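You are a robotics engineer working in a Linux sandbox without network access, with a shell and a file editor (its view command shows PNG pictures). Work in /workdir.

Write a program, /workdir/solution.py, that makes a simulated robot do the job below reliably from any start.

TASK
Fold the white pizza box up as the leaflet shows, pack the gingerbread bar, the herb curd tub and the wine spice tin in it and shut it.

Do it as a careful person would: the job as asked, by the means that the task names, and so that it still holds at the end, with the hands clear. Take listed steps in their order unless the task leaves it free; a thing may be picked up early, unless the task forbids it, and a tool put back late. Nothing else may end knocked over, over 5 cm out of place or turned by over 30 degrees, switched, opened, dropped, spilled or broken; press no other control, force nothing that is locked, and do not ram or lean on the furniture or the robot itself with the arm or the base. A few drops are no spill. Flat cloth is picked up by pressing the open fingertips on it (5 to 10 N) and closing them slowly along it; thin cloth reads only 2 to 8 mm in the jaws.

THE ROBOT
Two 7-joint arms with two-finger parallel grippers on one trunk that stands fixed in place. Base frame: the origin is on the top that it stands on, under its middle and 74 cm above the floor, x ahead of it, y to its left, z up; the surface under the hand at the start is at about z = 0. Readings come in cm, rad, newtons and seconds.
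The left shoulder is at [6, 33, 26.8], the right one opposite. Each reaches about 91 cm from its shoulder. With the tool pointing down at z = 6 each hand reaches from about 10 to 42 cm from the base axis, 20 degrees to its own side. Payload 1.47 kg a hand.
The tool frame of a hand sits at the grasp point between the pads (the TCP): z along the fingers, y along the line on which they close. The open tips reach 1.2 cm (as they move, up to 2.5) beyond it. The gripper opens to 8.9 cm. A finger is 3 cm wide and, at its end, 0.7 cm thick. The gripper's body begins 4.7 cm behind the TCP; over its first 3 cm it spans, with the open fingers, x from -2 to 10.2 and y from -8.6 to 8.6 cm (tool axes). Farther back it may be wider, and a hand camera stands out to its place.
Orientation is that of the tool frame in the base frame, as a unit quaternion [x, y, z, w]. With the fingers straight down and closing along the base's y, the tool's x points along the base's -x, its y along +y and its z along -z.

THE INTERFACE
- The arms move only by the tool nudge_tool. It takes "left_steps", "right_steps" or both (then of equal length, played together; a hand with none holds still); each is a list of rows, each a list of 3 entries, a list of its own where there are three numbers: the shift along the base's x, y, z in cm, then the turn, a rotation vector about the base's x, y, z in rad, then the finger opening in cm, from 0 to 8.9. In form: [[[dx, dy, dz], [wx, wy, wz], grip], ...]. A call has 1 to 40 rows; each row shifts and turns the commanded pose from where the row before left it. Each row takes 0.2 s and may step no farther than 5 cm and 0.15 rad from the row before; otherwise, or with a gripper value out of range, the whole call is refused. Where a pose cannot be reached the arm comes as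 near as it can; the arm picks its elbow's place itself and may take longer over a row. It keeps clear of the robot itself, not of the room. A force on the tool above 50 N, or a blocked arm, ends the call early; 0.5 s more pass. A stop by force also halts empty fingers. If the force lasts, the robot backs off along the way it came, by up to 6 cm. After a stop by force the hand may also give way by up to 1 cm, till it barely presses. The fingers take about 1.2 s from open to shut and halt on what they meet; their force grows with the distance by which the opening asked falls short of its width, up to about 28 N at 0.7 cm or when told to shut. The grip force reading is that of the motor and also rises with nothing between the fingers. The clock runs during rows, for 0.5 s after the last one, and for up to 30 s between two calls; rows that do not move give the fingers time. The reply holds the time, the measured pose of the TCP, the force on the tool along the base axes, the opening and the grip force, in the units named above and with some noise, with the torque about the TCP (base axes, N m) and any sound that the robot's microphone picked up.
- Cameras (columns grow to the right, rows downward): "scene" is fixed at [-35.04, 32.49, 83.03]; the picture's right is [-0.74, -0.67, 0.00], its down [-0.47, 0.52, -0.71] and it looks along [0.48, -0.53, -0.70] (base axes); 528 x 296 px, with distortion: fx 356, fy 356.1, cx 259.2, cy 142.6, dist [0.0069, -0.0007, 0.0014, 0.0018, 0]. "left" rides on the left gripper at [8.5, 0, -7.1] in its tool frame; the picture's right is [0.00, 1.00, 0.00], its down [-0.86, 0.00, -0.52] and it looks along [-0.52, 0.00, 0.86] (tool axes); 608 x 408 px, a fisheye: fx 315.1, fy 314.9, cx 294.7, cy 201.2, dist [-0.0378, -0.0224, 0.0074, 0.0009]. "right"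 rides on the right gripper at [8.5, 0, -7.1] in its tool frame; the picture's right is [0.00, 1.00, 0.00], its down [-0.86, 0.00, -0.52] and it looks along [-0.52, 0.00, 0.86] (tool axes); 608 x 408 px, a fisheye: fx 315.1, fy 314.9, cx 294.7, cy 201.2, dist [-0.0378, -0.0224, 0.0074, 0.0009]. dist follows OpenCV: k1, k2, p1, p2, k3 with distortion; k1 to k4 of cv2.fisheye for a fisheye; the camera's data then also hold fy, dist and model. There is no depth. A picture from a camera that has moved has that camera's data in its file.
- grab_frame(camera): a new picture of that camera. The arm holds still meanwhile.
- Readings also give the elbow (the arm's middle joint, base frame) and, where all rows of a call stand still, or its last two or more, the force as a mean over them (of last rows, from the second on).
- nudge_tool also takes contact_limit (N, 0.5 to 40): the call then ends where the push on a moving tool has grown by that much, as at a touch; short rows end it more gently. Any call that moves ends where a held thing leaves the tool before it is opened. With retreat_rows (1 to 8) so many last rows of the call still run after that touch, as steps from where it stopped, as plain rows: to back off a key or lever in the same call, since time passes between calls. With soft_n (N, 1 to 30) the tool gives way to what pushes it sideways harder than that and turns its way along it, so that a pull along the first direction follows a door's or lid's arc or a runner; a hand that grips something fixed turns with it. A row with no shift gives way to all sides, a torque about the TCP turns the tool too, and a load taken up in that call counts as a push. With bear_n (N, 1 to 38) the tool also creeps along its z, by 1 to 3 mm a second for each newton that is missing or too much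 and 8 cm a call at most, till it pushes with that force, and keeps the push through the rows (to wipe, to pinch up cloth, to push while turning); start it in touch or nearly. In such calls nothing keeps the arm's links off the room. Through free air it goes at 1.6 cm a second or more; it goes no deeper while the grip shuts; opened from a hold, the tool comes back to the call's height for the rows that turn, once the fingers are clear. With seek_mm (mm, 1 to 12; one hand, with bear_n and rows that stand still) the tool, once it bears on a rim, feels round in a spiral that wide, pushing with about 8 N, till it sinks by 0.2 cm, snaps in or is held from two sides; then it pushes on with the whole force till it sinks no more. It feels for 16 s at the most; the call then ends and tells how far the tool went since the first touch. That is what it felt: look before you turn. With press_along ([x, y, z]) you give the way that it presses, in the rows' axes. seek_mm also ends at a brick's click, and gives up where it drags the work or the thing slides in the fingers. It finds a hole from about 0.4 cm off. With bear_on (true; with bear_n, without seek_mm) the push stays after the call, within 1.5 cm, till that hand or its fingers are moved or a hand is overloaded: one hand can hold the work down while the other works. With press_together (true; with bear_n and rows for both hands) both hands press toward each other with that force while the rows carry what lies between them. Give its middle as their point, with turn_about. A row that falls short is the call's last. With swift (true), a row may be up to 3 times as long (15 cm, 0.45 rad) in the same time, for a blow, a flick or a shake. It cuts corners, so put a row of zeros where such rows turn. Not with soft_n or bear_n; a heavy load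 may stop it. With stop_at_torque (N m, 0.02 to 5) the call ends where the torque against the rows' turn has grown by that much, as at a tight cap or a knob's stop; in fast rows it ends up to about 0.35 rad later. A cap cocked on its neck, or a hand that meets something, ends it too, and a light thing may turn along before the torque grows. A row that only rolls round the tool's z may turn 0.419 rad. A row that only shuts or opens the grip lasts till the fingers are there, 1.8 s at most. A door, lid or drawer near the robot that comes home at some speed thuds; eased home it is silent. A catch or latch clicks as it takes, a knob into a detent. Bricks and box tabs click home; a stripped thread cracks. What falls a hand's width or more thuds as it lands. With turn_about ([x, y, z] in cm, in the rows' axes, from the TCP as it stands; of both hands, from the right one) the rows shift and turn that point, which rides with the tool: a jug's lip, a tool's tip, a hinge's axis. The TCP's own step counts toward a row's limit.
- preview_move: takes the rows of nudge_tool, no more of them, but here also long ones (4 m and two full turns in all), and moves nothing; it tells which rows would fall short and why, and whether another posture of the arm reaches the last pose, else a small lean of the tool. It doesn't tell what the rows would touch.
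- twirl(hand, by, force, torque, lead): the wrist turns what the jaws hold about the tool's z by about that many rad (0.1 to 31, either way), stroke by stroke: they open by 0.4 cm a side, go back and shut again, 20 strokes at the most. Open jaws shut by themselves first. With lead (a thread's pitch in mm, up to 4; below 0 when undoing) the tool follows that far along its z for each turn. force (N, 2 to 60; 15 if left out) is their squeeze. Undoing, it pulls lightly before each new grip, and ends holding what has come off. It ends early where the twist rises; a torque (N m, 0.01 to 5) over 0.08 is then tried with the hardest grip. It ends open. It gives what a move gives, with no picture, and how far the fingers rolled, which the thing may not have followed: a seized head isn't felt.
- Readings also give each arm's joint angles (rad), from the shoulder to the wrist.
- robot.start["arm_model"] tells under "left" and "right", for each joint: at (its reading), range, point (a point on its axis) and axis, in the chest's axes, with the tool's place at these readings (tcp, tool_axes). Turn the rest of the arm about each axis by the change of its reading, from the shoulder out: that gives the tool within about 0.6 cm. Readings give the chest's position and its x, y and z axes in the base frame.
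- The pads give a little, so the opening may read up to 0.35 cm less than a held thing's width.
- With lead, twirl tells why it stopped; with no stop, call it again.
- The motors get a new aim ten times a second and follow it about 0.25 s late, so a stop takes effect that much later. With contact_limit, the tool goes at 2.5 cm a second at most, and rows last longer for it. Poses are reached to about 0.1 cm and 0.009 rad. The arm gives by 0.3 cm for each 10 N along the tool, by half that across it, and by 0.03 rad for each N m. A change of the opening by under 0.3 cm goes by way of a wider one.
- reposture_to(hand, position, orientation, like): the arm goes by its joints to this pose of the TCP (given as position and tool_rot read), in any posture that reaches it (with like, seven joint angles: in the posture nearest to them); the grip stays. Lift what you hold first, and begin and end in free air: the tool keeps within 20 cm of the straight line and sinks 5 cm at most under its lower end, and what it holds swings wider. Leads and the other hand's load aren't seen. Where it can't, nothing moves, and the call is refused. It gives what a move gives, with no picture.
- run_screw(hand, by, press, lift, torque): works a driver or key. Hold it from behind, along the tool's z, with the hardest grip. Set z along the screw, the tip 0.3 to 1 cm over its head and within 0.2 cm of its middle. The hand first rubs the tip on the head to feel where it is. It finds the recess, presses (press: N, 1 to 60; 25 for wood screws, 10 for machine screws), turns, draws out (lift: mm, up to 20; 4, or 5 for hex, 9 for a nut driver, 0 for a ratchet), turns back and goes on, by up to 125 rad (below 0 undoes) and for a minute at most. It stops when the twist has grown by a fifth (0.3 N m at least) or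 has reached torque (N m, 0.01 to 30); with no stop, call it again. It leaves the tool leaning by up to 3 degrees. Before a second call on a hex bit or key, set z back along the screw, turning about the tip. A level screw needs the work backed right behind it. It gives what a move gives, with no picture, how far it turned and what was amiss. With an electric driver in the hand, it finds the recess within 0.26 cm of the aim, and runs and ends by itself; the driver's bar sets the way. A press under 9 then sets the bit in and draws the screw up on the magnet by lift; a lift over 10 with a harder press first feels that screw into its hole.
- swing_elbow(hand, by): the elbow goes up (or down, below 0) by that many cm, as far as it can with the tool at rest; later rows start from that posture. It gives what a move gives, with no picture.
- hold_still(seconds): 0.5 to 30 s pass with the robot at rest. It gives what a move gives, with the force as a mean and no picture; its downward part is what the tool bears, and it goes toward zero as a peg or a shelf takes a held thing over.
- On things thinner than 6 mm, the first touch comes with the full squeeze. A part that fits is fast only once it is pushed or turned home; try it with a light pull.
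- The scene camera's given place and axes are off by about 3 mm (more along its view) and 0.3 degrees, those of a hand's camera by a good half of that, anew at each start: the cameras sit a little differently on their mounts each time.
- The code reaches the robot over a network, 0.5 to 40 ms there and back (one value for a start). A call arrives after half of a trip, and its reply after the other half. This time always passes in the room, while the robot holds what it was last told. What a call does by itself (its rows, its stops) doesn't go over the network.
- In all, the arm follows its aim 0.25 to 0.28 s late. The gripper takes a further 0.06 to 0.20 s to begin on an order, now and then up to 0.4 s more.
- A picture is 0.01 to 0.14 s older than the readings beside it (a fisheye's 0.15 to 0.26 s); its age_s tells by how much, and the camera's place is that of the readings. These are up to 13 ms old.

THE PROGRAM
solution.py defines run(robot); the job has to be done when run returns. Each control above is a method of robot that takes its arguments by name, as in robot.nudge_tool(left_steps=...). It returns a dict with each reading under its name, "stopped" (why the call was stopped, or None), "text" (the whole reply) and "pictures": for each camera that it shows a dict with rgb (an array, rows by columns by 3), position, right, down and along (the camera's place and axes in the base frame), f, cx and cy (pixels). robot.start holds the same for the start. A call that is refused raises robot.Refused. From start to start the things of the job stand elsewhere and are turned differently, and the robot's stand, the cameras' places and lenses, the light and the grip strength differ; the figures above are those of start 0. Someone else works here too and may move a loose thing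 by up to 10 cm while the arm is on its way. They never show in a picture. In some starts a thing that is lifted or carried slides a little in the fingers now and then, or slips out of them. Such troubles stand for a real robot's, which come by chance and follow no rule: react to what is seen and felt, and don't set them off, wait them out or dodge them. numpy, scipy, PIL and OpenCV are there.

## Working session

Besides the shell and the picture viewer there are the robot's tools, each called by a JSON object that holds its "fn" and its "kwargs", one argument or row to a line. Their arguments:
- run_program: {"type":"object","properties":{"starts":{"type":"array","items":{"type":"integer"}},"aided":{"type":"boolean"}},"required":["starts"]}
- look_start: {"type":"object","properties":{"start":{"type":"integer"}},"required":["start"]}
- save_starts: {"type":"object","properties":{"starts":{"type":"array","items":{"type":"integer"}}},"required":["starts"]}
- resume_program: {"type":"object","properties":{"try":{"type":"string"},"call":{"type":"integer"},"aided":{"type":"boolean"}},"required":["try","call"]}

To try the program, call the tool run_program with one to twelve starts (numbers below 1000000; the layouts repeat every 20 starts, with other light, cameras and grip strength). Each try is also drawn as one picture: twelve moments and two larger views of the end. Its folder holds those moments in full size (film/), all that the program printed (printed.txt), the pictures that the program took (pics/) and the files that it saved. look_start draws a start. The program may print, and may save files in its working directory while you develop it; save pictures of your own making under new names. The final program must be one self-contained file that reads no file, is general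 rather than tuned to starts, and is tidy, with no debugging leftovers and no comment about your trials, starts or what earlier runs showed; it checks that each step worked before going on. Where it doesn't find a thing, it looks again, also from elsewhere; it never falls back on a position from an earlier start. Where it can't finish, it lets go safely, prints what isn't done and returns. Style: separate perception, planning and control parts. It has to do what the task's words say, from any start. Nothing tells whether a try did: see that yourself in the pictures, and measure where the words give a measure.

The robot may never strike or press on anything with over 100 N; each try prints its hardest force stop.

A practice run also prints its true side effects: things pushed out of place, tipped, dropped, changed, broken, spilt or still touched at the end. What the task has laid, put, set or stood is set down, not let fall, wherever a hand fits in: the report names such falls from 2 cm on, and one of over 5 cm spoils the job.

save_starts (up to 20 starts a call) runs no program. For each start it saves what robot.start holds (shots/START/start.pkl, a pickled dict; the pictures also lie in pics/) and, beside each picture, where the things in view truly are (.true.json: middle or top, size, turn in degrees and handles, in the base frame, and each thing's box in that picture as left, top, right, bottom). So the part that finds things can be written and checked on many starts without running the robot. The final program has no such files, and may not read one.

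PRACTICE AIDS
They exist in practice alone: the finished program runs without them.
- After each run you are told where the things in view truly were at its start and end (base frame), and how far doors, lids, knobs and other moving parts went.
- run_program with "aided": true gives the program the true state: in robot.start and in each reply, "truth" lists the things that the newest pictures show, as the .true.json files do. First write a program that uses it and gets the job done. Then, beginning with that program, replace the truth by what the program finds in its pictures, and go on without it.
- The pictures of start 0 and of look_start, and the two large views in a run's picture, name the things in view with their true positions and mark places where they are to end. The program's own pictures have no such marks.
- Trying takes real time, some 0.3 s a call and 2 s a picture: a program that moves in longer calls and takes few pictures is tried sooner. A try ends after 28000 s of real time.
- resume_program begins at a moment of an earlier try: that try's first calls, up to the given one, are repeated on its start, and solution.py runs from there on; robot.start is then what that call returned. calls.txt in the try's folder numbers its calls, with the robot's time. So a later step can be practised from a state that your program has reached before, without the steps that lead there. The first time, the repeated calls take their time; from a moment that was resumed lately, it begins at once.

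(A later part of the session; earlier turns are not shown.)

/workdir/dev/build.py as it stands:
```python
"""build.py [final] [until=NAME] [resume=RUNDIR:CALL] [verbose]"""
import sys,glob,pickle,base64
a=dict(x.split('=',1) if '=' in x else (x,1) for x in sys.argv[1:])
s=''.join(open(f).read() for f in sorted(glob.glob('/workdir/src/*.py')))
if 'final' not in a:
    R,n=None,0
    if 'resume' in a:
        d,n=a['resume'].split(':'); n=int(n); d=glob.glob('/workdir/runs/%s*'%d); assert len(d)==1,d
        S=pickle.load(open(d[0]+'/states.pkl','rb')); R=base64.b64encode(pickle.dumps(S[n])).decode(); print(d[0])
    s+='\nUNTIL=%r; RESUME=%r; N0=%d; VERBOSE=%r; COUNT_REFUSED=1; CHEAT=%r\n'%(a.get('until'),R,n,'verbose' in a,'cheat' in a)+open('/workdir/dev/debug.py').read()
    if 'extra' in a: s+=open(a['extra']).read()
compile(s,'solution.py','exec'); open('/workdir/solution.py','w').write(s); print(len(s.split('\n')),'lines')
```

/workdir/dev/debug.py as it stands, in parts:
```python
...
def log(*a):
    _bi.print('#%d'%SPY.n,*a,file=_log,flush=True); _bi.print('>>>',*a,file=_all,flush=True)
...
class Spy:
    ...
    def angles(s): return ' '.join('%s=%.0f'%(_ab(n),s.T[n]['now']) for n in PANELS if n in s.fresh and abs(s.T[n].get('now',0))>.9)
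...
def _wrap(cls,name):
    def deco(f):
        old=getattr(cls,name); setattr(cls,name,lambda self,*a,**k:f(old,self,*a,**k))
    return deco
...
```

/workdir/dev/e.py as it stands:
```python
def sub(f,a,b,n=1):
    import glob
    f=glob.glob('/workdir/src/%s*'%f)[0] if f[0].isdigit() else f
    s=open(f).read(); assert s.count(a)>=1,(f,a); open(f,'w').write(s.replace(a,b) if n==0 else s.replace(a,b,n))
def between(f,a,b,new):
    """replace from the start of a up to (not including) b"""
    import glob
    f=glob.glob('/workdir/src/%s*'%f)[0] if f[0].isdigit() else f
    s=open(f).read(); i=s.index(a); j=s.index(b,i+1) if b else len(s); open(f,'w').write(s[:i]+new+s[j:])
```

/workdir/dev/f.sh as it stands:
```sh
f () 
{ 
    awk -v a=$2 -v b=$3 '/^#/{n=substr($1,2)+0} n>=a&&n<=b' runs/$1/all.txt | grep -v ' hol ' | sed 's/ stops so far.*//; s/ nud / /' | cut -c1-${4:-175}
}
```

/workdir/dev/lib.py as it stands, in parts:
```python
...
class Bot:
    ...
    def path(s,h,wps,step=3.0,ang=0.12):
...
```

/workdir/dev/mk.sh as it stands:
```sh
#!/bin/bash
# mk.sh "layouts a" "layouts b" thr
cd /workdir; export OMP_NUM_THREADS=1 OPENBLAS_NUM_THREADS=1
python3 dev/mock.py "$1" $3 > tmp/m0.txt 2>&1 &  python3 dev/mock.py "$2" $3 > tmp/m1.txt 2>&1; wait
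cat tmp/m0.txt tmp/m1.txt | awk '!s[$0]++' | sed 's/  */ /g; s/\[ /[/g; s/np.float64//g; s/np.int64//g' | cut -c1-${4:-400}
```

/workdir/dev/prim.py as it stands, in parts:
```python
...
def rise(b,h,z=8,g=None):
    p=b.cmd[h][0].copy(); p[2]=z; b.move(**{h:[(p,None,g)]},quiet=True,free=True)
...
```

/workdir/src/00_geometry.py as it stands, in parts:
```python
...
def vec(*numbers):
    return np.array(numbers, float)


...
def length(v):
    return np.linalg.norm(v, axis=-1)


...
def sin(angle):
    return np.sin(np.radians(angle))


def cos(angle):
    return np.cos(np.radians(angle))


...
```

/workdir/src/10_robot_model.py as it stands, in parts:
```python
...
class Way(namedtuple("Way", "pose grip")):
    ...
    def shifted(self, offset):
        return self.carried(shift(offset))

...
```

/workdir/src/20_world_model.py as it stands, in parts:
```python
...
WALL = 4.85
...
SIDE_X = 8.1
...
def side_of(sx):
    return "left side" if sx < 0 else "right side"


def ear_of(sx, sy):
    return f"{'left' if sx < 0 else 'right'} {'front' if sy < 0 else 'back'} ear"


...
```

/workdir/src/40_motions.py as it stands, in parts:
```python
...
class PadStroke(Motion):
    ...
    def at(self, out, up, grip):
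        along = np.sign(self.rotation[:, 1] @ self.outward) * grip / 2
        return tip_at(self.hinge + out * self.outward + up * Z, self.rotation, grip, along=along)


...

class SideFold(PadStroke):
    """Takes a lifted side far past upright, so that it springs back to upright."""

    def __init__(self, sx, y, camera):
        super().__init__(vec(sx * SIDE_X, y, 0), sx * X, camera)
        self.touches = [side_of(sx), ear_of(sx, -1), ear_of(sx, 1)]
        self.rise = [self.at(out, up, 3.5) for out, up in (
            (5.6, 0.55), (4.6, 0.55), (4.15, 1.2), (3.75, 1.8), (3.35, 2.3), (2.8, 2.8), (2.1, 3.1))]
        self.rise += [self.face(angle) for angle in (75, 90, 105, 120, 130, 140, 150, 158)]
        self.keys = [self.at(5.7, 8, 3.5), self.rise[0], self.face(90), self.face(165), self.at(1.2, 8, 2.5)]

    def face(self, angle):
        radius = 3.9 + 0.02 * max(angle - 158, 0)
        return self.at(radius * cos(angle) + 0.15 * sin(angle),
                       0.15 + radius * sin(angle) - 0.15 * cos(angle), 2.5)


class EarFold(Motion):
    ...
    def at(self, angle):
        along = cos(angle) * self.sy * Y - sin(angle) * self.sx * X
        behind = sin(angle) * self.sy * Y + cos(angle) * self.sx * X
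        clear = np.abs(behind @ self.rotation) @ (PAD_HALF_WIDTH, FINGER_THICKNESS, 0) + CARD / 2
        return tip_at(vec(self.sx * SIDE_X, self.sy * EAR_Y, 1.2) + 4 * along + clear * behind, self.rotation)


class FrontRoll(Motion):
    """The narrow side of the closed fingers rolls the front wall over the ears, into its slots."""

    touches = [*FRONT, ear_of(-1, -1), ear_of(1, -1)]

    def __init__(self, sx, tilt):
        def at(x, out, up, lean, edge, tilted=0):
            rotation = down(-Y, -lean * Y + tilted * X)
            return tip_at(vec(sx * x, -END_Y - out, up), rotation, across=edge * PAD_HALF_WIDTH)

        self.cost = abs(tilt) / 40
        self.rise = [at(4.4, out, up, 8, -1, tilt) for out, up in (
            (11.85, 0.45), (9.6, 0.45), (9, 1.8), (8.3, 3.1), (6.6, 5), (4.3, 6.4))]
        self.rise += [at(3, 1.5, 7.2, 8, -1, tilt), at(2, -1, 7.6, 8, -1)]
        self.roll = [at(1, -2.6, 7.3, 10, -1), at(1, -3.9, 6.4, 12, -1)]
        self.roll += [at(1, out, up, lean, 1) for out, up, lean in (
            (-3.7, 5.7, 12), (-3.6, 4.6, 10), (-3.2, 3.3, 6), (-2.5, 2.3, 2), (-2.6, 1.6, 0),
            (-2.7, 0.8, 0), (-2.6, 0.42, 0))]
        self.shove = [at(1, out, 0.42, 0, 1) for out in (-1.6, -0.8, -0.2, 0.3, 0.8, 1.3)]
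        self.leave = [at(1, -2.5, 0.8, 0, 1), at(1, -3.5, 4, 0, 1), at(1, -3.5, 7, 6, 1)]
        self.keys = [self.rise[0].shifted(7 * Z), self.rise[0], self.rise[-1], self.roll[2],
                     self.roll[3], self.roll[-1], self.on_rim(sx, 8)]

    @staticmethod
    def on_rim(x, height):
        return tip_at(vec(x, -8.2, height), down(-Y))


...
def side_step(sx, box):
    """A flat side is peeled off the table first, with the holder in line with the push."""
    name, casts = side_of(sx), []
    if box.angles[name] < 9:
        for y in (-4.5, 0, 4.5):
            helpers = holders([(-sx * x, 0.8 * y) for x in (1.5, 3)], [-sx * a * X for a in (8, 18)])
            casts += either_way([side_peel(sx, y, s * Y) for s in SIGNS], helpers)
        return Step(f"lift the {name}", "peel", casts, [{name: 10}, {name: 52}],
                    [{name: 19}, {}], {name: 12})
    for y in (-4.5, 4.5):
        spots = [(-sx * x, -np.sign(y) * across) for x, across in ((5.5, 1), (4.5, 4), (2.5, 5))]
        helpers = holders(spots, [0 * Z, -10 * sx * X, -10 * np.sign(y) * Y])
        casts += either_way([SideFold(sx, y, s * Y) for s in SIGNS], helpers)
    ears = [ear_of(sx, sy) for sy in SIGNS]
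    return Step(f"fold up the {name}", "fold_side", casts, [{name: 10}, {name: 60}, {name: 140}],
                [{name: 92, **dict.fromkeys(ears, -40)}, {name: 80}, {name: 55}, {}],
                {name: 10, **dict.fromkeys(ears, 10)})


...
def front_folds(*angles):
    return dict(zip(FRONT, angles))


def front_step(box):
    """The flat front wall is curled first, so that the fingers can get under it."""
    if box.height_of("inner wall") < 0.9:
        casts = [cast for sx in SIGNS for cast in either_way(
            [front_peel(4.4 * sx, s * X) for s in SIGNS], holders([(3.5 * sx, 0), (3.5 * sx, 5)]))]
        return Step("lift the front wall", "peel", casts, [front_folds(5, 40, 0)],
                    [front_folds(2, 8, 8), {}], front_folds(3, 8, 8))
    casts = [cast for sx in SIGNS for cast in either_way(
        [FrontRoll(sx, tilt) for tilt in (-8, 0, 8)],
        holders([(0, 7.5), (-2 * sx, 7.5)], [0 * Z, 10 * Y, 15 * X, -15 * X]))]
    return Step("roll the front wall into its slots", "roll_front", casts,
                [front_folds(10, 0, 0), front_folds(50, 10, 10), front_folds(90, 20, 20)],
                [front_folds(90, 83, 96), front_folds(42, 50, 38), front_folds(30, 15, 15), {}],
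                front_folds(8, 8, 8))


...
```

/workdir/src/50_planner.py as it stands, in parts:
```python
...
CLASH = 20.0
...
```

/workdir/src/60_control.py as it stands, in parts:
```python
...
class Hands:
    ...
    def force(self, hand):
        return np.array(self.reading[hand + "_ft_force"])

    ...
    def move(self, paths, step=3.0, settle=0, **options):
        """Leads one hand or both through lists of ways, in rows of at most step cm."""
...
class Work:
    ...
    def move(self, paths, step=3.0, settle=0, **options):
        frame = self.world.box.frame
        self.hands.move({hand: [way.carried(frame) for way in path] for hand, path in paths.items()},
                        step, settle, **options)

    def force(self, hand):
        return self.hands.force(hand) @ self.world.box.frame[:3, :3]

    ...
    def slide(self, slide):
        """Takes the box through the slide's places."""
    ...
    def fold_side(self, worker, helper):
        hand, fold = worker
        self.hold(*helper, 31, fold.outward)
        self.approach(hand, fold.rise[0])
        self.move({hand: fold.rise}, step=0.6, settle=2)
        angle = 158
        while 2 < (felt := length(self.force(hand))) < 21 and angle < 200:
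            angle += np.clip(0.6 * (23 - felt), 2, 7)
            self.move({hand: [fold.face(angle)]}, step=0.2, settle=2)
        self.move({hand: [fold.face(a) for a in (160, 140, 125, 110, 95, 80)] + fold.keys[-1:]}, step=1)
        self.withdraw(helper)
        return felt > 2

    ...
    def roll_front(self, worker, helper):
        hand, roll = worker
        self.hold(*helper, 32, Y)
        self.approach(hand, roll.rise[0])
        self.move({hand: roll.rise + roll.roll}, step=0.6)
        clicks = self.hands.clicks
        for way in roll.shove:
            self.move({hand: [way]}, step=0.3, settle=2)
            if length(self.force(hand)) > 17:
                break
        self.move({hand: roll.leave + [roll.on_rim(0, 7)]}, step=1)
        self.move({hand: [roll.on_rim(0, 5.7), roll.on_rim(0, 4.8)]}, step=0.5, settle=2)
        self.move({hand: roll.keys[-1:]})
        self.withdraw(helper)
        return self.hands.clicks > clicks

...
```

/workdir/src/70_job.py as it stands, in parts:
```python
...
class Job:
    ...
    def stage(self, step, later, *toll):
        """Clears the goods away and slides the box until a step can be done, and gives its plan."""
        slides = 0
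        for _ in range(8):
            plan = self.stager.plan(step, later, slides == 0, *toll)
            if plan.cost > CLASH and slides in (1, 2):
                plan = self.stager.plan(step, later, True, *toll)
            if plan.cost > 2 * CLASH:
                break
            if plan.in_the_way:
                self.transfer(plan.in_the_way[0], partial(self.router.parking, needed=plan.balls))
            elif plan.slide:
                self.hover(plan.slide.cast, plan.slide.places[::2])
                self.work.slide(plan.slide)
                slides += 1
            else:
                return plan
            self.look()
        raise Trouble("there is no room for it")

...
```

```bash
cd /workdir; export OMP_NUM_THREADS=1 OPENBLAS_NUM_THREADS=1; python3 - <<'E'
import sys; sys.path.insert(0,'dev')
from e import *
between('40','class SideFold','    def face','''class SideFold(PadStroke):
    """Straddles the edge of a lifted side and takes it far past upright, to spring back to upright."""

    def __init__(self, sx, y, camera, now):
        super().__init__(vec(sx * SIDE_X, y, 0), sx * X, camera)
        self.touches = [side_of(sx), ear_of(sx, -1), ear_of(sx, 1)]
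        if now < 32:
            self.rise = [self.at(out, up, 3.5) for out, up in (
                (5.6, 0.55), (4.6, 0.55), (4.15, 1.2), (3.75, 1.8), (3.35, 2.3), (2.8, 2.8), (2.1, 3.1))]
        else:
            self.rise = [self.at(WALL * cos(now) + 1.6, WALL * sin(now) - 1.7, 3.5)]
        self.keys = [self.rise[0].shifted(7.5 * Z), self.rise[0], self.face(90), self.face(165), self.at(1.2, 8, 2.5)]
        self.rise += [self.face(angle) for angle in (75, 90, 105, 120, 130, 140, 150, 158) if angle > now]

''')
sub('40','SideFold(sx, y, s * Y) for','SideFold(sx, y, s * Y, box.angles[name]) for')
sub('40','''[{name: 92, **dict.fromkeys(ears, -40)}, {name: 80}, {name: 55}, {}],''','''[{name: 92, **dict.fromkeys(ears, -40)}, {name: 76, **dict.fromkeys(ears, -15)}, {name: 55}, {}],''')
sub('60','''        while 2 < (felt := length(self.force(hand))) < 21 and angle < 200:
            angle += np.clip(0.6 * (23 - felt), 2, 7)''','''        while 2 < (felt := length(self.force(hand))) < (30 if angle < 175 else 21) and angle < 200:
            angle += np.clip(0.6 * (23 - felt), 4, 7)''')
sub('40','''    """The narrow side of the closed fingers rolls the front wall over the ears, into its slots."""
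''','''    """The narrow side of the closed fingers rolls the front wall over the ears, into its slots.

    A wall that has been rolled before gives way sooner, so that its edge does not reach as far in.
    """
''')
sub('40','    def __init__(self, sx, tilt):','    def __init__(self, sx, tilt, worn):')
sub('40','''        self.roll += [at(1, out, up, lean, 1) for out, up, lean in (
            (-3.7, 5.7, 12), (-3.6, 4.6, 10), (-3.2, 3.3, 6), (-2.5, 2.3, 2), (-2.6, 1.6, 0),
            (-2.7, 0.8, 0), (-2.6, 0.42, 0))]''','''        self.roll += [at(1, max(out, -2.2 - 0.12 * (5.7 - up)) if worn else out, up, lean, 1) for out, up, lean in (
            (-3.7, 5.7, 12), (-3.6, 4.6, 10), (-3.2, 3.3, 6), (-2.5, 2.3, 2), (-2.6, 1.6, 0),
            (-2.7, 0.8, 0), (-2.6, 0.45, 0))]''')
sub('40','at(1, out, 0.42, 0, 1)','at(1, out, 0.45, 0, 1)')
sub('40','[FrontRoll(sx, tilt) for tilt','[FrontRoll(sx, tilt, box.angles["wall top"] > 30) for tilt')
sub('40','front_folds(42, 50, 38), front_folds(30, 15, 15), {}]','front_folds(40, 50, 35), front_folds(20, 50, 30), front_folds(30, 15, 15), {}]')
between('60','        clicks = self.hands.clicks','        self.move({hand: roll.leave','''        clicks, lift = self.hands.clicks, 0 * Z
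        for way, most in zip(roll.shove, (26, 26, 24, 17, 17, 17)):
            self.move({hand: [way.shifted(lift)]}, step=0.3, settle=2)
            lift = lift + np.clip((self.force(hand)[2] - 4) / 40, 0, 0.15) * Z
            if self.force(hand)[1] > most:
                break
''')
between('70','        slides = 0\n','            if plan.cost > 2 * CLASH','''        slides, hoped = 0, np.inf
        for _ in range(9):
            plan = self.stager.plan(step, later, slides == 0, *toll)
            if plan.cost > hoped and slides < 4:
                plan = self.stager.plan(step, later, True, *toll)
''')
sub('70','''                slides += 1
''','''                slides, hoped = slides + 1, min(plan.cost - plan.slide.cost + 3, CLASH)
''')
E
cat > dev/sab.py <<'E'
_sab=set()
@_wrap(Work,'roll_front')
def _(old,self,worker,helper):
    if 'roll' not in _sab and 'roll' in SAB():
        _sab.add('roll'); worker[1].shove=worker[1].shove[:1]; log('  sabotage')
    elif 'roll' in _sab:
        mv=self.move
        def one(paths,*a,**k):
            (h,p),=paths.items()
            if len(p)>12:
                mv({h:p[:8]},*a,**k)
                for w in p[8:]: mv({h:[w]},*a,**k)
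            else: mv(paths,*a,**k)
        self.move=one
        try: return old(self,worker,helper)
        finally: del self.move
    return old(self,worker,helper)
@_wrap(Work,'fold_side')
def _(old,self,worker,helper):
    if 'side' not in _sab and 'side' in SAB():
        _sab.add('side'); f=worker[1].face; worker[1].face=lambda a:f(min(a,150)); worker[1].rise=worker[1].rise[:-1]; log('  sabotage')
    return old(self,worker,helper)
def SAB(): return ('side','roll') if abs(SPY.start['truth'][0]['centre'][1]+17.9)<.5 or abs(SPY.job.world.room.table[0][1]+82)<3 else ()
E
python3 dev/build.py extra=dev/sab.py; dev/mk.sh "(5,)" "(0,)" 99 600
```

```text
2696 lines
5 76s v0 sight 0.96 0.88 >20,8,165(1) peelL1 sideL0 >24,8,165(0) peelR1 sideR0 earL0 >34,24,135(0) earL1 earR0 earR1 peelL0 rontL1 >20,4,180(0) lidR0 lidR1 lidR1 >30,24,285(2) wingL0 wingL0 pkR0 gR:34,25(5) pkR1 hL:28,20(4) pkR1 wR:26,26(4) lidL0 flapR1 lidR0
0 100s v3 sight 0.98 0.97 >18,-8,195(1) peelR1 sideR0 >24,-4,180(0) peelL1 sideR5 earL1 earL1 >22,-4,180(0) earR1 hR:34,28(1) >24,0,180(0) earR2 peelL3 rontL2 lidR0 lidR0 lidR0 >22,4,255(0) wingL0 wingR0 pkR0 gR:26,2(6) pkR2 hL:18,1(2) >32,24,270(0) pkR1 wR:29,27(3) lidL1 flapR0 lidR0
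```

{"fn": "run_program", "kwargs": {
  "starts": [0,5],
  "aided": true
}}

```text
start 0: the program ran to its end; ended at 958 s after 549 calls; force stops 4, the hardest at 59 N; side effects: none; picture: runs/061_start0/film.png
truly, at the start (base frame, cm): white pizza box middle [21.6, -17.9, 0.2], turned -179.0 degrees; gingerbread bar middle [10.4, -58.5, 1.0], turned 171.0 degrees; white pizza box inside top [21.6, -18.1, 0.3], turned -179.0 degrees; herb curd tub middle [17.3, 21.0, 1.3], turned 82.0 degrees; wine spice tin middle [40.4, 10.4, 1.1], turned -72.0 degrees; leaflet middle [48.0, -22.9, 13.3], turned -86.0 degrees; white pizza box left front ear middle [31.9, -6.5, 0.2], turned to -0.0 degrees (shut 90.0, open 0.0); white pizza box left side middle [32.2, -17.7, 0.2], turned to 0.0 degrees (shut 90.0, open 0.0); white pizza box left lid wing middle [31.6, -39.7, 0.2], turned to 0.0 degrees (shut 90.0, open 0.0); white pizza box front wall middle [21.3, -6.9, 0.2], turned to -0.0 degrees (shut 90.0, open 0.0); white pizza box wall top middle [21.3, -4.1, 0.2], turned to -0.0 degrees (shut 90.0, open 0.0); white pizza box inner wall middle [21.2, -1.4, 0.2], turned to 0.0 degrees (shut 90.0, open 0.0); white pizza box left back ear middle [32.4, -28.7, 0.2], turned to 0.0 degrees (shut 90.0, open 0.0); white pizza box lid middle [22.1, -39.6, 0.2], turned to 0.0 degrees (shut 90.0, open 0.0); white pizza box lid flap middle [22.3, -49.7, 0.2], turned to 0.0 degrees (shut 90.0, open 0.0); white pizza box back wall middle [21.8, -29.0, 0.2], turned to -0.0 degrees (shut 90.0, open 0.0)
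truly, at the end (base frame, cm): white pizza box middle [24.2, 3.9, 0.2], turned -180.0 degrees; gingerbread bar middle [10.4, -58.5, 1.0], turned 171.0 degrees; white pizza box inside top [24.2, 3.8, 0.3], turned -180.0 degrees; herb curd tub middle [46.1, 24.0, 1.3], turned 82.0 degrees; wine spice tin middle [40.4, 10.4, 1.1], turned -72.0 degrees; white pizza box inner wall middle [24.2, 13.5, 5.7], turned to 46.4 degrees (shut 90.0, open 0.0); white pizza box right side middle [16.1, 3.9, 2.6], turned to 91.2 degrees (shut 90.0, open 0.0); white pizza box lid flap middle [24.2, -27.8, 0.2], turned to 0.0 degrees (shut 90.0, open 0.0); white pizza box wall top middle [24.2, 15.6, 4.2], turned to 52.9 degrees (shut 90.0, open 0.0); white pizza box right front ear middle [19.0, 12.3, 2.5], turned to 88.2 degrees (shut 90.0, open 0.0); white pizza box right back ear middle [18.8, -4.6, 2.5], turned to 86.1 degrees (shut 90.0, open 0.0); leaflet middle [48.0, -22.9, 13.3], turned -86.0 degrees; white pizza box front wall middle [24.2, 14.1, 2.0], turned to 50.2 degrees (shut 90.0, open 0.0); white pizza box lid middle [24.2, -17.7, 0.2], turned to -0.3 degrees (shut 90.0, open 0.0); white pizza box left front ear middle [29.4, 12.3, 2.5], turned to 88.6 degrees (shut 90.0, open 0.0); white pizza box left side middle [32.3, 3.9, 2.6], turned to 91.9 degrees (shut 90.0, open 0.0)
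truly, parts that move: white pizza box left front ear turns from 90 (shut) to 0 (open) degrees: -0 at the start, -78.8 to 162.2 on the way, 88.6 at the end; white pizza box left side turns from 90 (shut) to 0 (open) degrees: 0 at the start, 0 to 161.1 on the way, 91.9 at the end; white pizza box left lid wing turns from 90 (shut) to 0 (open) degrees: 0 at the start, 0 to 0.1 on the way, 0.1 at the end; white pizza box front wall turns from 90 (shut) to 0 (open) degrees: -0 at the start, -0.1 to 90.6 on the way, 50.2 at the end; white pizza box wall top turns from 90 (shut) to 0 (open) degrees: -0 at the start, -0 to 97.3 on the way, 52.9 at the end; white pizza box inner wall turns from 90 (shut) to 0 (open) degrees: 0 at the start, 0 to 85.6 on the way, 46.4 at the end; white pizza box left back ear turns from 90 (shut) to 0 (open) degrees: 0 at the start, -78.8 to 163.5 on the way, 83.2 at the end; white pizza box lid turns from 90 (shut) to 0 (open) degrees: 0 at the start, -0.4 to 0.2 on the way, -0.3 at the end
Could not roll the front wall into its slots, as stopped in row 2 (left hand): the force on the tool passed its limit at 59 N (the readings are from after the stop); the commanded pose is now the measured one.
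Could not roll the front wall into its slots, as stopped in row 2 (left hand): the force on the tool passed its limit at 53 N (the readings are from after the stop); the commanded pose is now the measured one.
Could not roll the front wall into its slots, as stopped in row 2 (left hand): the force on the tool passed its limit at 57 N (the readings are from after the stop); the commanded pose is now the measured one.
Could not roll the front wall into its slots, as stopped in row 2 (left hand): the force on the tool passed its limit at 54 N (the readings are from after the stop); the commanded pose is now the measured one.
Stopped, as rolling the front wall does not succeed. Not done: rolling the front wall, folding the back wall, folding the flap, folding the left wing, folding the right wing, packing the gingerbread bar, packing the herb curd tub, packing the wine spice tin, tucking the lid in, pressing the lid shut.

start 5: the program ran to its end; ended at 1178 s after 685 calls; force stops 1, the hardest at 50 N; side effects: none; picture: runs/061_start5/film.png
truly, at the start (base frame, cm): white pizza box middle [20.0, -6.4, 0.2], turned 177.0 degrees; gingerbread bar middle [27.7, -54.2, 1.0], turned -88.0 degrees; white pizza box inside top [20.0, -6.5, 0.3], turned 177.0 degrees; herb curd tub middle [-0.4, 14.7, 1.3], turned 71.0 degrees; wine spice tin middle [19.2, 34.8, 1.1], turned 53.0 degrees; leaflet middle [44.9, -22.3, 13.3], turned -83.0 degrees; white pizza box left lid wing middle [28.4, -28.8, 0.2], turned to 0.0 degrees (shut 90.0, open 0.0); white pizza box left back ear middle [30.0, -17.9, 0.2], turned to 0.0 degrees (shut 90.0, open 0.0); white pizza box left front ear middle [31.2, 4.3, 0.2], turned to 0.0 degrees (shut 90.0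, open 0.0); white pizza box left side middle [30.6, -6.9, 0.2], turned to -0.0 degrees (shut 90.0, open 0.0); white pizza box lid middle [18.9, -27.9, 0.2], turned to -0.0 degrees (shut 90.0, open 0.0); white pizza box inner wall middle [20.9, 10.1, 0.2], turned to 0.0 degrees (shut 90.0, open 0.0); white pizza box wall top middle [20.8, 7.4, 0.2], turned to 0.0 degrees (shut 90.0, open 0.0); white pizza box front wall middle [20.6, 4.7, 0.2], turned to 0.0 degrees (shut 90.0, open 0.0); white pizza box back wall middle [19.4, -17.4, 0.2], turned to -0.0 degrees (shut 90.0, open 0.0); white pizza box lid flap middle [18.3, -38.0, 0.2], turned to 0.0 degrees (shut 90.0, open 0.0)
truly, at the end (base frame, cm): white pizza box inside top [32.4, 23.8, 0.3], turned -165.0 degrees; white pizza box wall top middle [30.2, 32.1, 5.0], turned to 81.8 degrees (shut 90.0, open 0.0); white pizza box back wall middle [34.5, 15.5, 2.6], turned to 88.0 degrees (shut 90.0, open 0.0); white pizza box front wall middle [30.1, 32.4, 2.6], turned to 89.5 degrees (shut 90.0, open 0.0); white pizza box inner wall middle [30.3, 31.7, 2.7], turned to 97.2 degrees (shut 90.0, open 0.0); white pizza box lid flap middle [30.4, 31.3, 2.5], turned to 86.0 degrees (shut 90.0, open 0.0); white pizza box lid middle [32.5, 23.3, 4.7], turned to 93.8 degrees (shut 90.0, open 0.0); leaflet middle [44.9, -22.3, 13.3], turned -83.0 degrees; white pizza box right side middle [24.4, 21.9, 2.6], turned to 89.7 degrees (shut 90.0, open 0.0); white pizza box left side middle [40.2, 26.0, 2.6], turned to 89.7 degrees (shut 90.0, open 0.0)
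truly, parts that move: white pizza box left lid wing turns from 90 (shut) to 0 (open) degrees: 0 at the start, 0 to 124.3 on the way, 87.7 at the end; white pizza box left back ear turns from 90 (shut) to 0 (open) degrees: 0 at the start, -78.2 to 159.8 on the way, 89.5 at the end; white pizza box left front ear turns from 90 (shut) to 0 (open) degrees: 0 at the start, -78.2 to 164.6 on the way, 89.6 at the end; white pizza box left side turns from 90 (shut) to 0 (open) degrees: -0 at the start, -0 to 160.9 on the way, 89.7 at the end; white pizza box lid turns from 90 (shut) to 0 (open) degrees: -0 at the start, -1.5 to 93.8 on the way, 93.8 at the end; white pizza box inner wall turns from 90 (shut) to 0 (open) degrees: 0 at the start, 0 to 108.6 on the way, 97.2 at the end; white pizza box wall top turns from 90 (shut) to 0 (open) degrees: 0 at the start, 0 to 97.4 on the way, 81.8 at the end; white pizza box front wall turns from 90 (shut) to 0 (open) degrees: 0 at the start, 0 to 90.6 on the way, 89.5 at the end
Could not crease the lid and fold in the flap, as stopped in row 8 (left hand): the force on the tool passed its limit at 50 N (the readings are from after the stop); the commanded pose is now the measured one.
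```

```bash
cd /workdir; for r in runs/061*; do echo $r; cut -c1-150 $r/log.txt; done
```

```text
runs/061_start0
#13   saw [ 21.5 -18.1 181.2]
#13 == lift the left side t18
#13   slide L:Press R:Press to [ 22.  -4. 180.] c0.9+1.2 
#30   saw [ 22.4  -6.2 181.8] moved [ 0.4 -2.2  1.8]
#30   cast R:Peel L:Press c15.6 
#30   slide R:Press L:Press to [ 22.  -4. 180.] c0.1+1.2 
#48   saw [ 22.   -4.2 180.2]
#74   saw [ 22.2  -4.  180.2] LS=24(20?)
#74 == fold up the left side t148
#81   sabotage
#103   saw [ 22.2  -3.9 180.2] LS=82(82) LFE=0(-1) LBE=0(-1)
#103 == fold up the left side t199
#129   saw [ 22.2  -4.1 180.2] LS=92(94) LFE=-38(-40) LBE=-41(-40?)
#129 == lift the right side t246
#160   saw [ 22.   -4.2 180.5] RS=18(18)
#160 == fold up the right side t297
#160   cast R:SideFold L:Press c4.6 
#188   saw [ 21.9  -4.1 181.2] RS=91(93) RFE=-42(-41) RBE=-42(-41)
#188 == fold in the left front ear t348
#208   saw [ 22.   -4.3 181.2] LS=90(88) LFE=83(83)
#208 == fold in the right front ear t385
#208   slide L:SideGrip to [ 24.  -4. 165.] c0.2+1.7 
#226   saw [ 24.1  -3.9 165. ]
#246   saw [ 24.   -3.8 165. ] RS=93(88) RFE=87(81)
#246 == fold in the left back ear t440
#265   saw [ 23.8  -3.8 165. ] LS=87(89) LBE=84(84)
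#265 == fold in the right back ear t480
#265   slide L:SideGrip to [ 28.  12. 165.] c2.0+0.5 ['herb curd tub']
#274   carry herb curd tub right 0 0 c1.1 [17.2 21.2  0. ] to [46. 24.] err [ -0.1   0.2 -82. ]
#291   saw [ 24.   -3.8 165. ]
#291   slide L:SideGrip to [ 28.  12. 165.] c0.0+0.5 
#309   saw [ 27.9  12.1 165.5]
#328   saw [ 27.6  11.9 165.5] RS=97(89) RBE=1(84)
#328 == fold in the right back ear t584
#348   saw [ 27.7  11.8 165.2] err [-0.3 -0.2  0.2] RS=96(88?) RBE=86(87)
#348 == lift the front wall t617
#378   saw [ 27.8  11.9 165.2] FW=1(0?) WT=7(13) IW=5(5)
#378 == roll the front wall into its slots t661
#384   sabotage
#405   saw [ 27.   11.2 165.2] moved [-0.8 -0.7  0. ] FW=33(40?) WT=50(48?) IW=42(35)
#405 NOT felt right
#405 == roll the front wall into its slots t714
#424 STOP stopped in row 2 (left hand): the force on the tool passed its limit at 59 N (the readings are from after the 
#424 !! Could not roll the front wall into its slots, as stopped in row 2 (left hand): the force on the tool passed its limit at 59 N (the readings ar
#432   saw [ 27.   11.2 165. ] FW=44(50?) WT=53(53) IW=38(46)
#432 NOT felt right
#432 == roll the front wall into its slots t761
#432   slide R:SideGrip to [ 26.  -4. 180.] c0.1+2.2 
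#450   saw [ 26.   -3.7 180.2]
#468 STOP stopped in row 2 (left hand): the force on the tool passed its limit at 53 N (the readings are from after the 
#468 !! Could not roll the front wall into its slots, as stopped in row 2 (left hand): the force on the tool passed its limit at 53 N (the readings ar
#476   saw [ 26.3  -3.9 180.2] FW=45(50) WT=53(53) IW=45(46)
#476 NOT felt right
#476 == roll the front wall into its slots t834
#494 STOP stopped in row 2 (left hand): the force on the tool passed its limit at 57 N (the readings are from after the 
#494 !! Could not roll the front wall into its slots, as stopped in row 2 (left hand): the force on the tool passed its limit at 57 N (the readings ar
#502   saw [ 26.5  -4.1 180.5] FW=43(50) WT=52(53) IW=46(46)
#502 NOT felt right
#502 == roll the front wall into its slots t880
#502   slide R:SideGrip to [ 24.   4. 180.] c0.0+2.5 
#522   saw [ 23.8   4.1 180. ]
#541 STOP stopped in row 2 (left hand): the force on the tool passed its limit at 54 N (the readings are from after the 
#541 !! Could not roll the front wall into its slots, as stopped in row 2 (left hand): the force on the tool passed its limit at 54 N (the readings ar
#549   saw [ 24.1   4.1 180. ] FW=47(50) WT=55(53) IW=41(46)
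#549 NOT felt right
#549 !! Stopped, as rolling the front wall does not succeed. Not done: rolling the front wall, folding the back wall, folding the flap, folding the le
#549 END cpu 153 real 1626 FW=50 WT=53 IW=46 LS=92 LFE=89 RS=91 RFE=88 RBE=86
runs/061_start5
#13   saw [ 19.9  -6.2 177. ]
#13 == lift the left side t17
#13   slide L:Press R:Press to [ 20.   8. 165.] c1.1+0.5 
#30   saw [ 20.5   4.6 171. ] moved [ 0.5 -3.4  6. ]
#56   saw [ 20.9   4.7 170.5] LS=19(18?)
#56 == fold up the left side t122
#84   saw [ 20.9   4.7 170.5] LS=93(93) LFE=-38(-40) LBE=-39(-40)
#84 == lift the right side t173
#84   slide R:SideGrip to [ 24.   8. 165.] c0.0+0.5 
#102   saw [ 24.    8.1 165.2]
#129   saw [ 24.1   8.1 165.2] RS=16(16?)
#129 == fold up the right side t244
#155   saw [ 24.    8.1 166. ] err [0.4 0.2 0. ] RS=93(92?) RFE=-42(-40) RBE=-41(-40)
#155 == fold in the left front ear t292
#174   saw [ 23.9   8.  166. ] LS=93(87) LFE=81(84)
#174 == fold in the right front ear t328
#174   slide R:SideGrip to [ 34.  24. 135.] c0.6+1.4 
#193   saw [ 33.9  24.3 135. ]
#215   saw [ 34.   24.4 135. ] RS=86(87) RFE=83(84)
#215 == fold in the left back ear t393
#235   saw [ 34.   24.4 135. ] LS=90(88) LBE=82(82)
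#235 == fold in the right back ear t429
#254   saw [ 34.1  24.3 135. ] RS=86(88) RBE=85(85)
#254 == lift the front wall t467
#282   saw [ 33.9  24.3 135. ] FW=1(0) WT=6(8?) IW=8(7?)
#282 == roll the front wall into its slots t515
#312   saw [ 33.7  23.7 134.8] FW=89(90?) WT=90(81) IW=99(98?)
#312 == lift the lid t576
#312   slide R:SideGrip to [ 22.   4. 180.] c1.3+0.1 
#331   saw [ 22.1   4.  179.8]
#364   saw [ 22.1   5.  178.8] moved [ 0.  1. -1.] BW=14(15?) Ld=5(3) F=2(9)
#364 == raise the back wall and the lid t660
#392   saw [ 22.2   4.8 179.2] err [0.3 0.2 0.2] BW=33(31?) Ld=3(4) F=6(1)
#392 == crease the lid and fold in the flap t705
#406 STOP stopped in row 8 (left hand): the force on the tool passed its limit at 50 N (the readings are from after the 
#406 !! Could not crease the lid and fold in the flap, as stopped in row 8 (left hand): the force on the tool passed its limit at 50 N (the readings a
#416   saw [ 22.2   4.6 179.2] BW=38(34?) Ld=6(12) F=24(12)
#416 NOT felt right
#416 == crease the lid and fold in the flap t747
#443   saw [ 22.3   4.4 179.2] BW=31(35?) Ld=19(14) F=54(57)
#443 == fold in the left wing t794
#443   slide R:SideGrip to [ 20.  16. 255.] c0.5+0.0 
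#463   saw [ 20.4  15.9 255. ] err [ 0.4 -0.1  0. ]
#488   saw [ 20.2  16.5 255. ] err [0.  0.5 0. ] BW=28(31) Ld=20(16) LW=68(64)
#488 == fold in the right wing t865
#488   slide R:SideGrip to [ 32.  24. 195.] c0.2+1.0 
#507   saw [ 32.3  24.1 195. ] err [0.3 0.3 0. ]
#531   saw [ 32.5  24.1 195.5] err [0.4 0.3 0.5] BW=34(34) Ld=14(14) RW=62(64)
#531 == pack gingerbread bar
#539   carry gingerbread bar right 180 12 c52.8 [ 27.9 -54.   92. ] to [33.4 19.5] err [  0.2   0.2 180. ]
#539   carry gingerbread bar right 180 12 c2.2 [ 27.9 -54.   92. ] to [10.   9.6] err [  0.2   0.2 180. ]
#556   saw [ 32.5  24.1 195.5] err [0.4 0.3 0.5]
#564   carry gingerbread bar right 0 0 c2.4 [ 9.7  9.8 18. ] to [33.8 19.6] err [-0.2  0.2  2. ]
#578   saw [ 32.5  24.1 195.5] err [0.4 0.3 0.5]
#578   at [  -0.1    4.5 -179.5]
#578 == pack herb curd tub
#587   carry herb curd tub left 225 24 c4.3 [-0.5 14.7  0. ] to [29.4 25.6] err [ -0.1   0.  -71. ]
#602   saw [ 32.5  24.1 195.5] err [0.4 0.3 0.5]
#602   at [   2.8   -2.4 -195.5]
#602 == pack wine spice tin
#613   carry wine spice tin right 0 12 c3.7 [19.2 35.1  0. ] to [35.4 27.3] err [  0.    0.3 -53. ]
#630   saw [ 32.3  23.9 195.5]
#630   at [  -3.6   -2.8 -195.5]
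#630 == lower the lid with its wings inside t1098
#651   saw [ 32.4  24.7 194.2] moved [ 0.1  0.8 -1.2] BW=85(83) Ld=61(64) F=56(56)
#651 == tuck in the flap t1130
#670   saw [ 32.6  24.2 194.8] err [ 0.3  0.2 -0.2] BW=88(88) Ld=83(81) F=85(93)
#670 == press the lid shut t1159
#685   saw [ 32.6  24.2 194.8] err [ 0.3  0.2 -0.2] BW=88(88) Ld=92(94)
#685 END cpu 151 real 1906 FW=90 WT=82 IW=97 BW=88 Ld=94 F=86 LS=90 RS=90
```

```bash
cd /workdir; . dev/f.sh; g(){ f $@ 260 | sed -E 's/ [LR][SFB]E?=-?[0-9]+//g' | cut -c1-160; }; g 061_start0 392 400; g 061_start0 416 426; echo; g 061_start5 398 407; echo; g 061_start5 636 680 | sed -E 's/ (FW|WT|IW)=[0-9]+//g' | grep -v rep
```

```text
#392 687 L(-4.33 -21.97 0.23) w0.00 F(-0 -1 0) R(0.01 7.69 0.60) w0.01 F(-3 -6 30) d(-0.0 -0.0 -0) WT=13 IW=5 
#393 695 L(-0.90 -5.79 6.05) w0.00 F(-0 -3 3) R(0.06 7.79 0.61) w0.01 F(-2 -4 31) d(-0.1 0.2 -0) FW=91 WT=58 IW=16 
#394 699 L(-0.96 -4.36 0.35) w0.00 F(-0 3 2) R(0.06 7.80 0.61) w0.01 F(-2 -3 32) d(-0.1 0.2 -0) FW=90 WT=97 IW=60 
#395 701 L(-0.98 -5.11 0.36) w0.00 F(3 13 1) R(0.07 7.65 0.61) w0.01 F(-2 -6 28) d(-0.0 -0.0 -0) FW=89 WT=86 IW=78 
#396 704 L(0.09 -8.26 6.85) w0.00 F(1 -0 -0) R(0.08 7.66 0.61) w0.01 F(-2 -6 29) d(-0.0 -0.0 -0) FW=40 WT=48 IW=35 
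#397 706 L(-0.01 -8.20 4.77) w0.00 F(0 -0 -0) R(0.08 7.67 0.61) w0.01 F(-2 -6 30) d(-0.0 -0.0 -0) FW=40 WT=48 IW=35 
#398 707 L(-0.92 -8.23 7.94) w0.00 F(-0 0 -1) R(0.09 7.68 0.61) w0.01 F(-2 -6 29) d(-0.0 -0.0 -0) FW=40 WT=48 IW=35 
#399 709 R(2.10 7.57 8.51) w0.01 F(0 -1 0) d(0.3 0.7 -0) FW=40 WT=48 IW=35 
#400 711 rep L(2.12 -9.01 44.69) w0.00 F(0 -0 0) q[ 0.2 -0.6  0.   1.9  0.3  1.9  1.9] d(0.3 0.7 -0)  
#416 734 R(-0.11 7.57 0.58) w0.01 F(-3 -3 28) d(-0.3 -0.2 -0) FW=40 WT=48 IW=35 
#417 738 L(-4.44 -21.94 0.20) w0.00 F(-0 0 1) R(-0.10 7.57 0.58) w0.01 F(-2 -3 28) d(-0.3 -0.2 -0) FW=40 WT=48 IW=35 
#418 745 L(-1.91 -9.10 7.30) w0.00 F(-0 -0 -0) R(-0.08 7.59 0.61) w0.01 F(-1 -3 28) d(-0.3 -0.2 -0) FW=53 WT=54 IW=37 
#419 746 L(-0.96 -7.59 7.00) w0.00 F(0 -0 0) R(-0.07 7.60 0.61) w0.01 F(-3 -3 28) d(-0.3 -0.2 -0) FW=52 WT=58 IW=40 
#420 747 L(-0.96 -6.21 6.15) w0.00 F(-0 1 0) R(-0.07 7.60 0.61) w0.01 F(-2 -4 28) d(-0.3 -0.2 -0) FW=58 WT=64 IW=44 
#421 748 L(-1.02 -4.93 5.93) w0.00 F(1 0 0) R(-0.07 7.60 0.61) w0.01 F(-3 -3 27) d(-0.3 -0.2 -0) FW=64 WT=65 IW=44 
#422 749 L(-1.05 -4.81 5.17) w0.00 F(2 -2 10) R(-0.07 7.60 0.61) w0.01 F(-2 -3 28) d(-0.3 -0.2 -0) FW=64 WT=64 IW=55 
#423 750 L(-1.07 -4.58 4.57) w0.00 F(14 -1 34) R(-0.07 7.60 0.61) w0.01 F(-3 -4 26) d(-0.3 -0.2 -0) FW=71 WT=37 IW=86 
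#424 751 L(-1.18 -4.44 4.60) w0.00 F(2 1 8) d(-0.3 -0.1 -0) FW=70 WT=51 IW=70
>>> STOP stopped in row 2 (left hand): the force on the tool passed its limit at 59 N (the readings are from after the 
>>> !! Could not roll the front wall into its slots, as stopped in row 2 (left hand): the force on the tool passed its limit at 59 N (the readings are from afte
#425 753 L(-1.01 -4.80 11.35) w0.00 F(-0 -0 -1) R(-0.05 7.61 0.68) w0.01 F(0 2 3) d(-0.3 -0.1 -0) FW=50 WT=53 IW=46
#426 755 R(1.70 7.89 7.44) w0.01 F(-0 1 0) d(-0.3 -0.1 -0) FW=50 WT=53 IW=46

#400 720 L(3.06 -2.99 0.70) w0.01 F(-0 0 -0) d(0.3 0.2 -0) FW=90 WT=82 IW=97 BW=31 Ld=4 
#401 722 L(3.06 -3.09 0.27) w0.01 F(3 -5 14) d(0.3 0.2 -0) FW=90 WT=82 IW=97 BW=31 Ld=4 
#402 724 L(3.06 -3.08 0.27) w0.01 F(3 -5 20) d(0.3 0.2 -0) FW=90 WT=82 IW=97 BW=31 Ld=4 
#403 727 L(3.04 -3.06 0.27) w0.01 F(3 -5 20) R(-2.08 27.02 13.55) w4.98 F(-0 1 -0) d(0.3 0.2 -0) FW=90 WT=82 IW=97 BW=31 Ld=4 
#404 729 L(3.04 -3.05 0.27) w0.01 F(3 -4 19) R(-1.99 26.89 13.42) w0.28 F(-0 -1 0) d(0.3 0.2 -0) FW=90 WT=82 IW=97 BW=33 Ld=4 F=5 
#405 732 L(3.03 -2.98 0.26) w0.01 F(2 -4 19) R(-2.00 7.25 21.84) w0.33 F(-3 0 4) d(0.3 0.3 -0) FW=90 WT=82 IW=97 BW=68 Ld=34 F=-8 
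#406 734 R(-1.91 21.26 18.70) w0.28 F(-0 -1 0) d(0.2 0.6 -0) FW=90 WT=82 IW=97 BW=44 Ld=15 F=28
>>> STOP stopped in row 8 (left hand): the force on the tool passed its limit at 50 N (the readings are from after the 
>>> !! Could not crease the lid and fold in the flap, as stopped in row 8 (left hand): the force on the tool passed its limit at 50 N (the readings are from aft
#407 736 L(3.08 -2.98 7.36) w0.01 F(1 -0 -0) d(0.2 0.6 -0) FW=90 WT=82 IW=97 BW=43 Ld=16 F=28

#637 1108 L(-12.18 18.40 11.80) w0.00 F(0 1 -0) R(12.31 18.21 11.72) w0.00 F(1 -1 -0) d(0.2 0.0 -0) BW=34 Ld=14 F=56 LW=64 RW=64
#638 1111 L(-8.81 18.35 11.88) w0.00 F(-4 -0 -0) R(8.77 18.26 11.65) w0.00 F(6 1 0) d(-0.1 0.1 0) BW=32 Ld=14 F=56 LW=104 RW=102
#639 1113 L(-8.61 9.90 14.74) w0.00 F(-3 -1 1) R(8.72 9.81 14.53) w0.00 F(3 0 1) d(-0.1 -0.1 -0) BW=55 Ld=27 F=56 LW=106 RW=101
#640 1115 L(-8.69 2.96 13.41) w0.00 F(-4 0 -0) R(8.74 3.11 13.27) w0.00 F(3 0 1) d(-0.1 -0.1 -0) BW=76 Ld=33 F=56 LW=103 RW=99
#641 1117 L(-8.67 -1.65 10.38) w0.00 F(-2 -1 -0) R(8.68 -1.72 10.30) w0.00 F(2 -0 1) d(-0.1 -0.6 -0) Ld=40 F=56 LW=102 RW=100
#642 1119 L(-8.61 -3.55 8.09) w0.00 F(-1 -0 1) R(8.67 -3.63 7.88) w0.00 F(2 -1 1) d(0.0 -0.9 -0) Ld=49 F=56 LW=99 RW=98
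#643 1120 L(-8.75 -4.14 6.15) w0.00 F(-2 -2 1) R(8.56 -4.19 5.89) w0.00 F(1 0 -1) d(-0.0 -0.8 -2) Ld=65 F=56 LW=97 RW=95
#644 1123 L(-11.30 -4.20 6.10) w0.00 F(-1 -0 0) R(11.31 -4.22 5.84) w0.00 F(0 0 0) d(0.0 -0.7 -2) Ld=64 F=56 LW=88 RW=88
#645 1124 L(-11.37 -4.12 13.10) w0.00 F(0 -0 0) R(11.34 -4.02 12.97) w0.00 F(-1 -0 -0) d(0.0 -0.7 -2) Ld=64 F=56 LW=88 RW=88
>>>   saw [ 32.4  24.7 194.2] moved [ 0.1  0.8 -1.2] BW=85(83) Ld=61(64) F=56(56)
>>> == tuck in the flap t1130
#658 1141 R(-0.02 4.71 6.98) w0.00 F(0 -0 3) d(0.3 0.0 -0) BW=90 Ld=66 F=56 LW=88 RW=88
#659 1143 L(0.02 -9.88 10.24) w0.00 F(1 -1 1) R(-0.02 4.68 6.97) w0.00 F(-1 -1 3) d(0.3 0.0 -0) BW=90 Ld=66 F=56 LW=88 RW=88
#660 1146 L(0.04 -6.46 7.96) w0.00 F(1 -10 2) R(-0.06 5.17 6.84) w0.00 F(2 7 5) d(0.3 0.3 1) BW=85 Ld=73 F=124 LW=88 RW=88
#661 1148 L(0.06 -6.78 6.42) w0.00 F(-0 -8 0) R(-0.14 4.93 6.49) w0.00 F(0 5 6) d(0.3 0.7 1) BW=86 Ld=78 F=118 LW=88 RW=88
#662 1150 L(0.04 -7.09 5.48) w0.00 F(-1 -4 0) R(-0.14 4.73 6.19) w0.00 F(1 6 8) d(0.3 0.7 1) BW=87 Ld=80 F=114 LW=88 RW=88
#663 1152 L(0.10 -11.69 12.60) w0.00 F(0 -1 0) R(-0.16 4.58 6.05) w0.00 F(-1 0 5) d(0.3 0.7 1) BW=88 Ld=81 F=93 LW=88 RW=88
#664 1154 R(0.07 5.51 12.44) w0.00 F(-0 -1 0) d(0.3 0.7 1) BW=88 Ld=81 F=93 LW=88 RW=88
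>>>   saw [ 32.6  24.2 194.8] err [ 0.3  0.2 -0.2] BW=88(88) Ld=83(81) F=85(93)
>>> == press the lid shut t1159
#676 1170 R(-0.02 -2.38 6.67) w0.00 F(1 -1 1) d(0.3 0.1 0) BW=88 Ld=84 F=92 RW=88
#677 1171 R(-0.05 -2.40 5.73) w0.00 F(0 1 1) d(0.3 0.1 0) BW=87 Ld=90 F=89 RW=88
#678 1172 R(-0.03 -2.55 4.83) w0.00 F(1 -1 1) d(0.3 0.1 0) BW=88 Ld=94 F=86 RW=88
#679 1174 R(-0.02 -1.45 11.58) w0.00 F(-1 1 0) d(0.3 0.1 0) BW=88 Ld=94 F=86 RW=88
#680 1175 L(0.80 -17.29 34.67) w0.00 F(-0 -0 1) d(0.3 0.1 0) BW=88 Ld=94 F=86 RW=88
```

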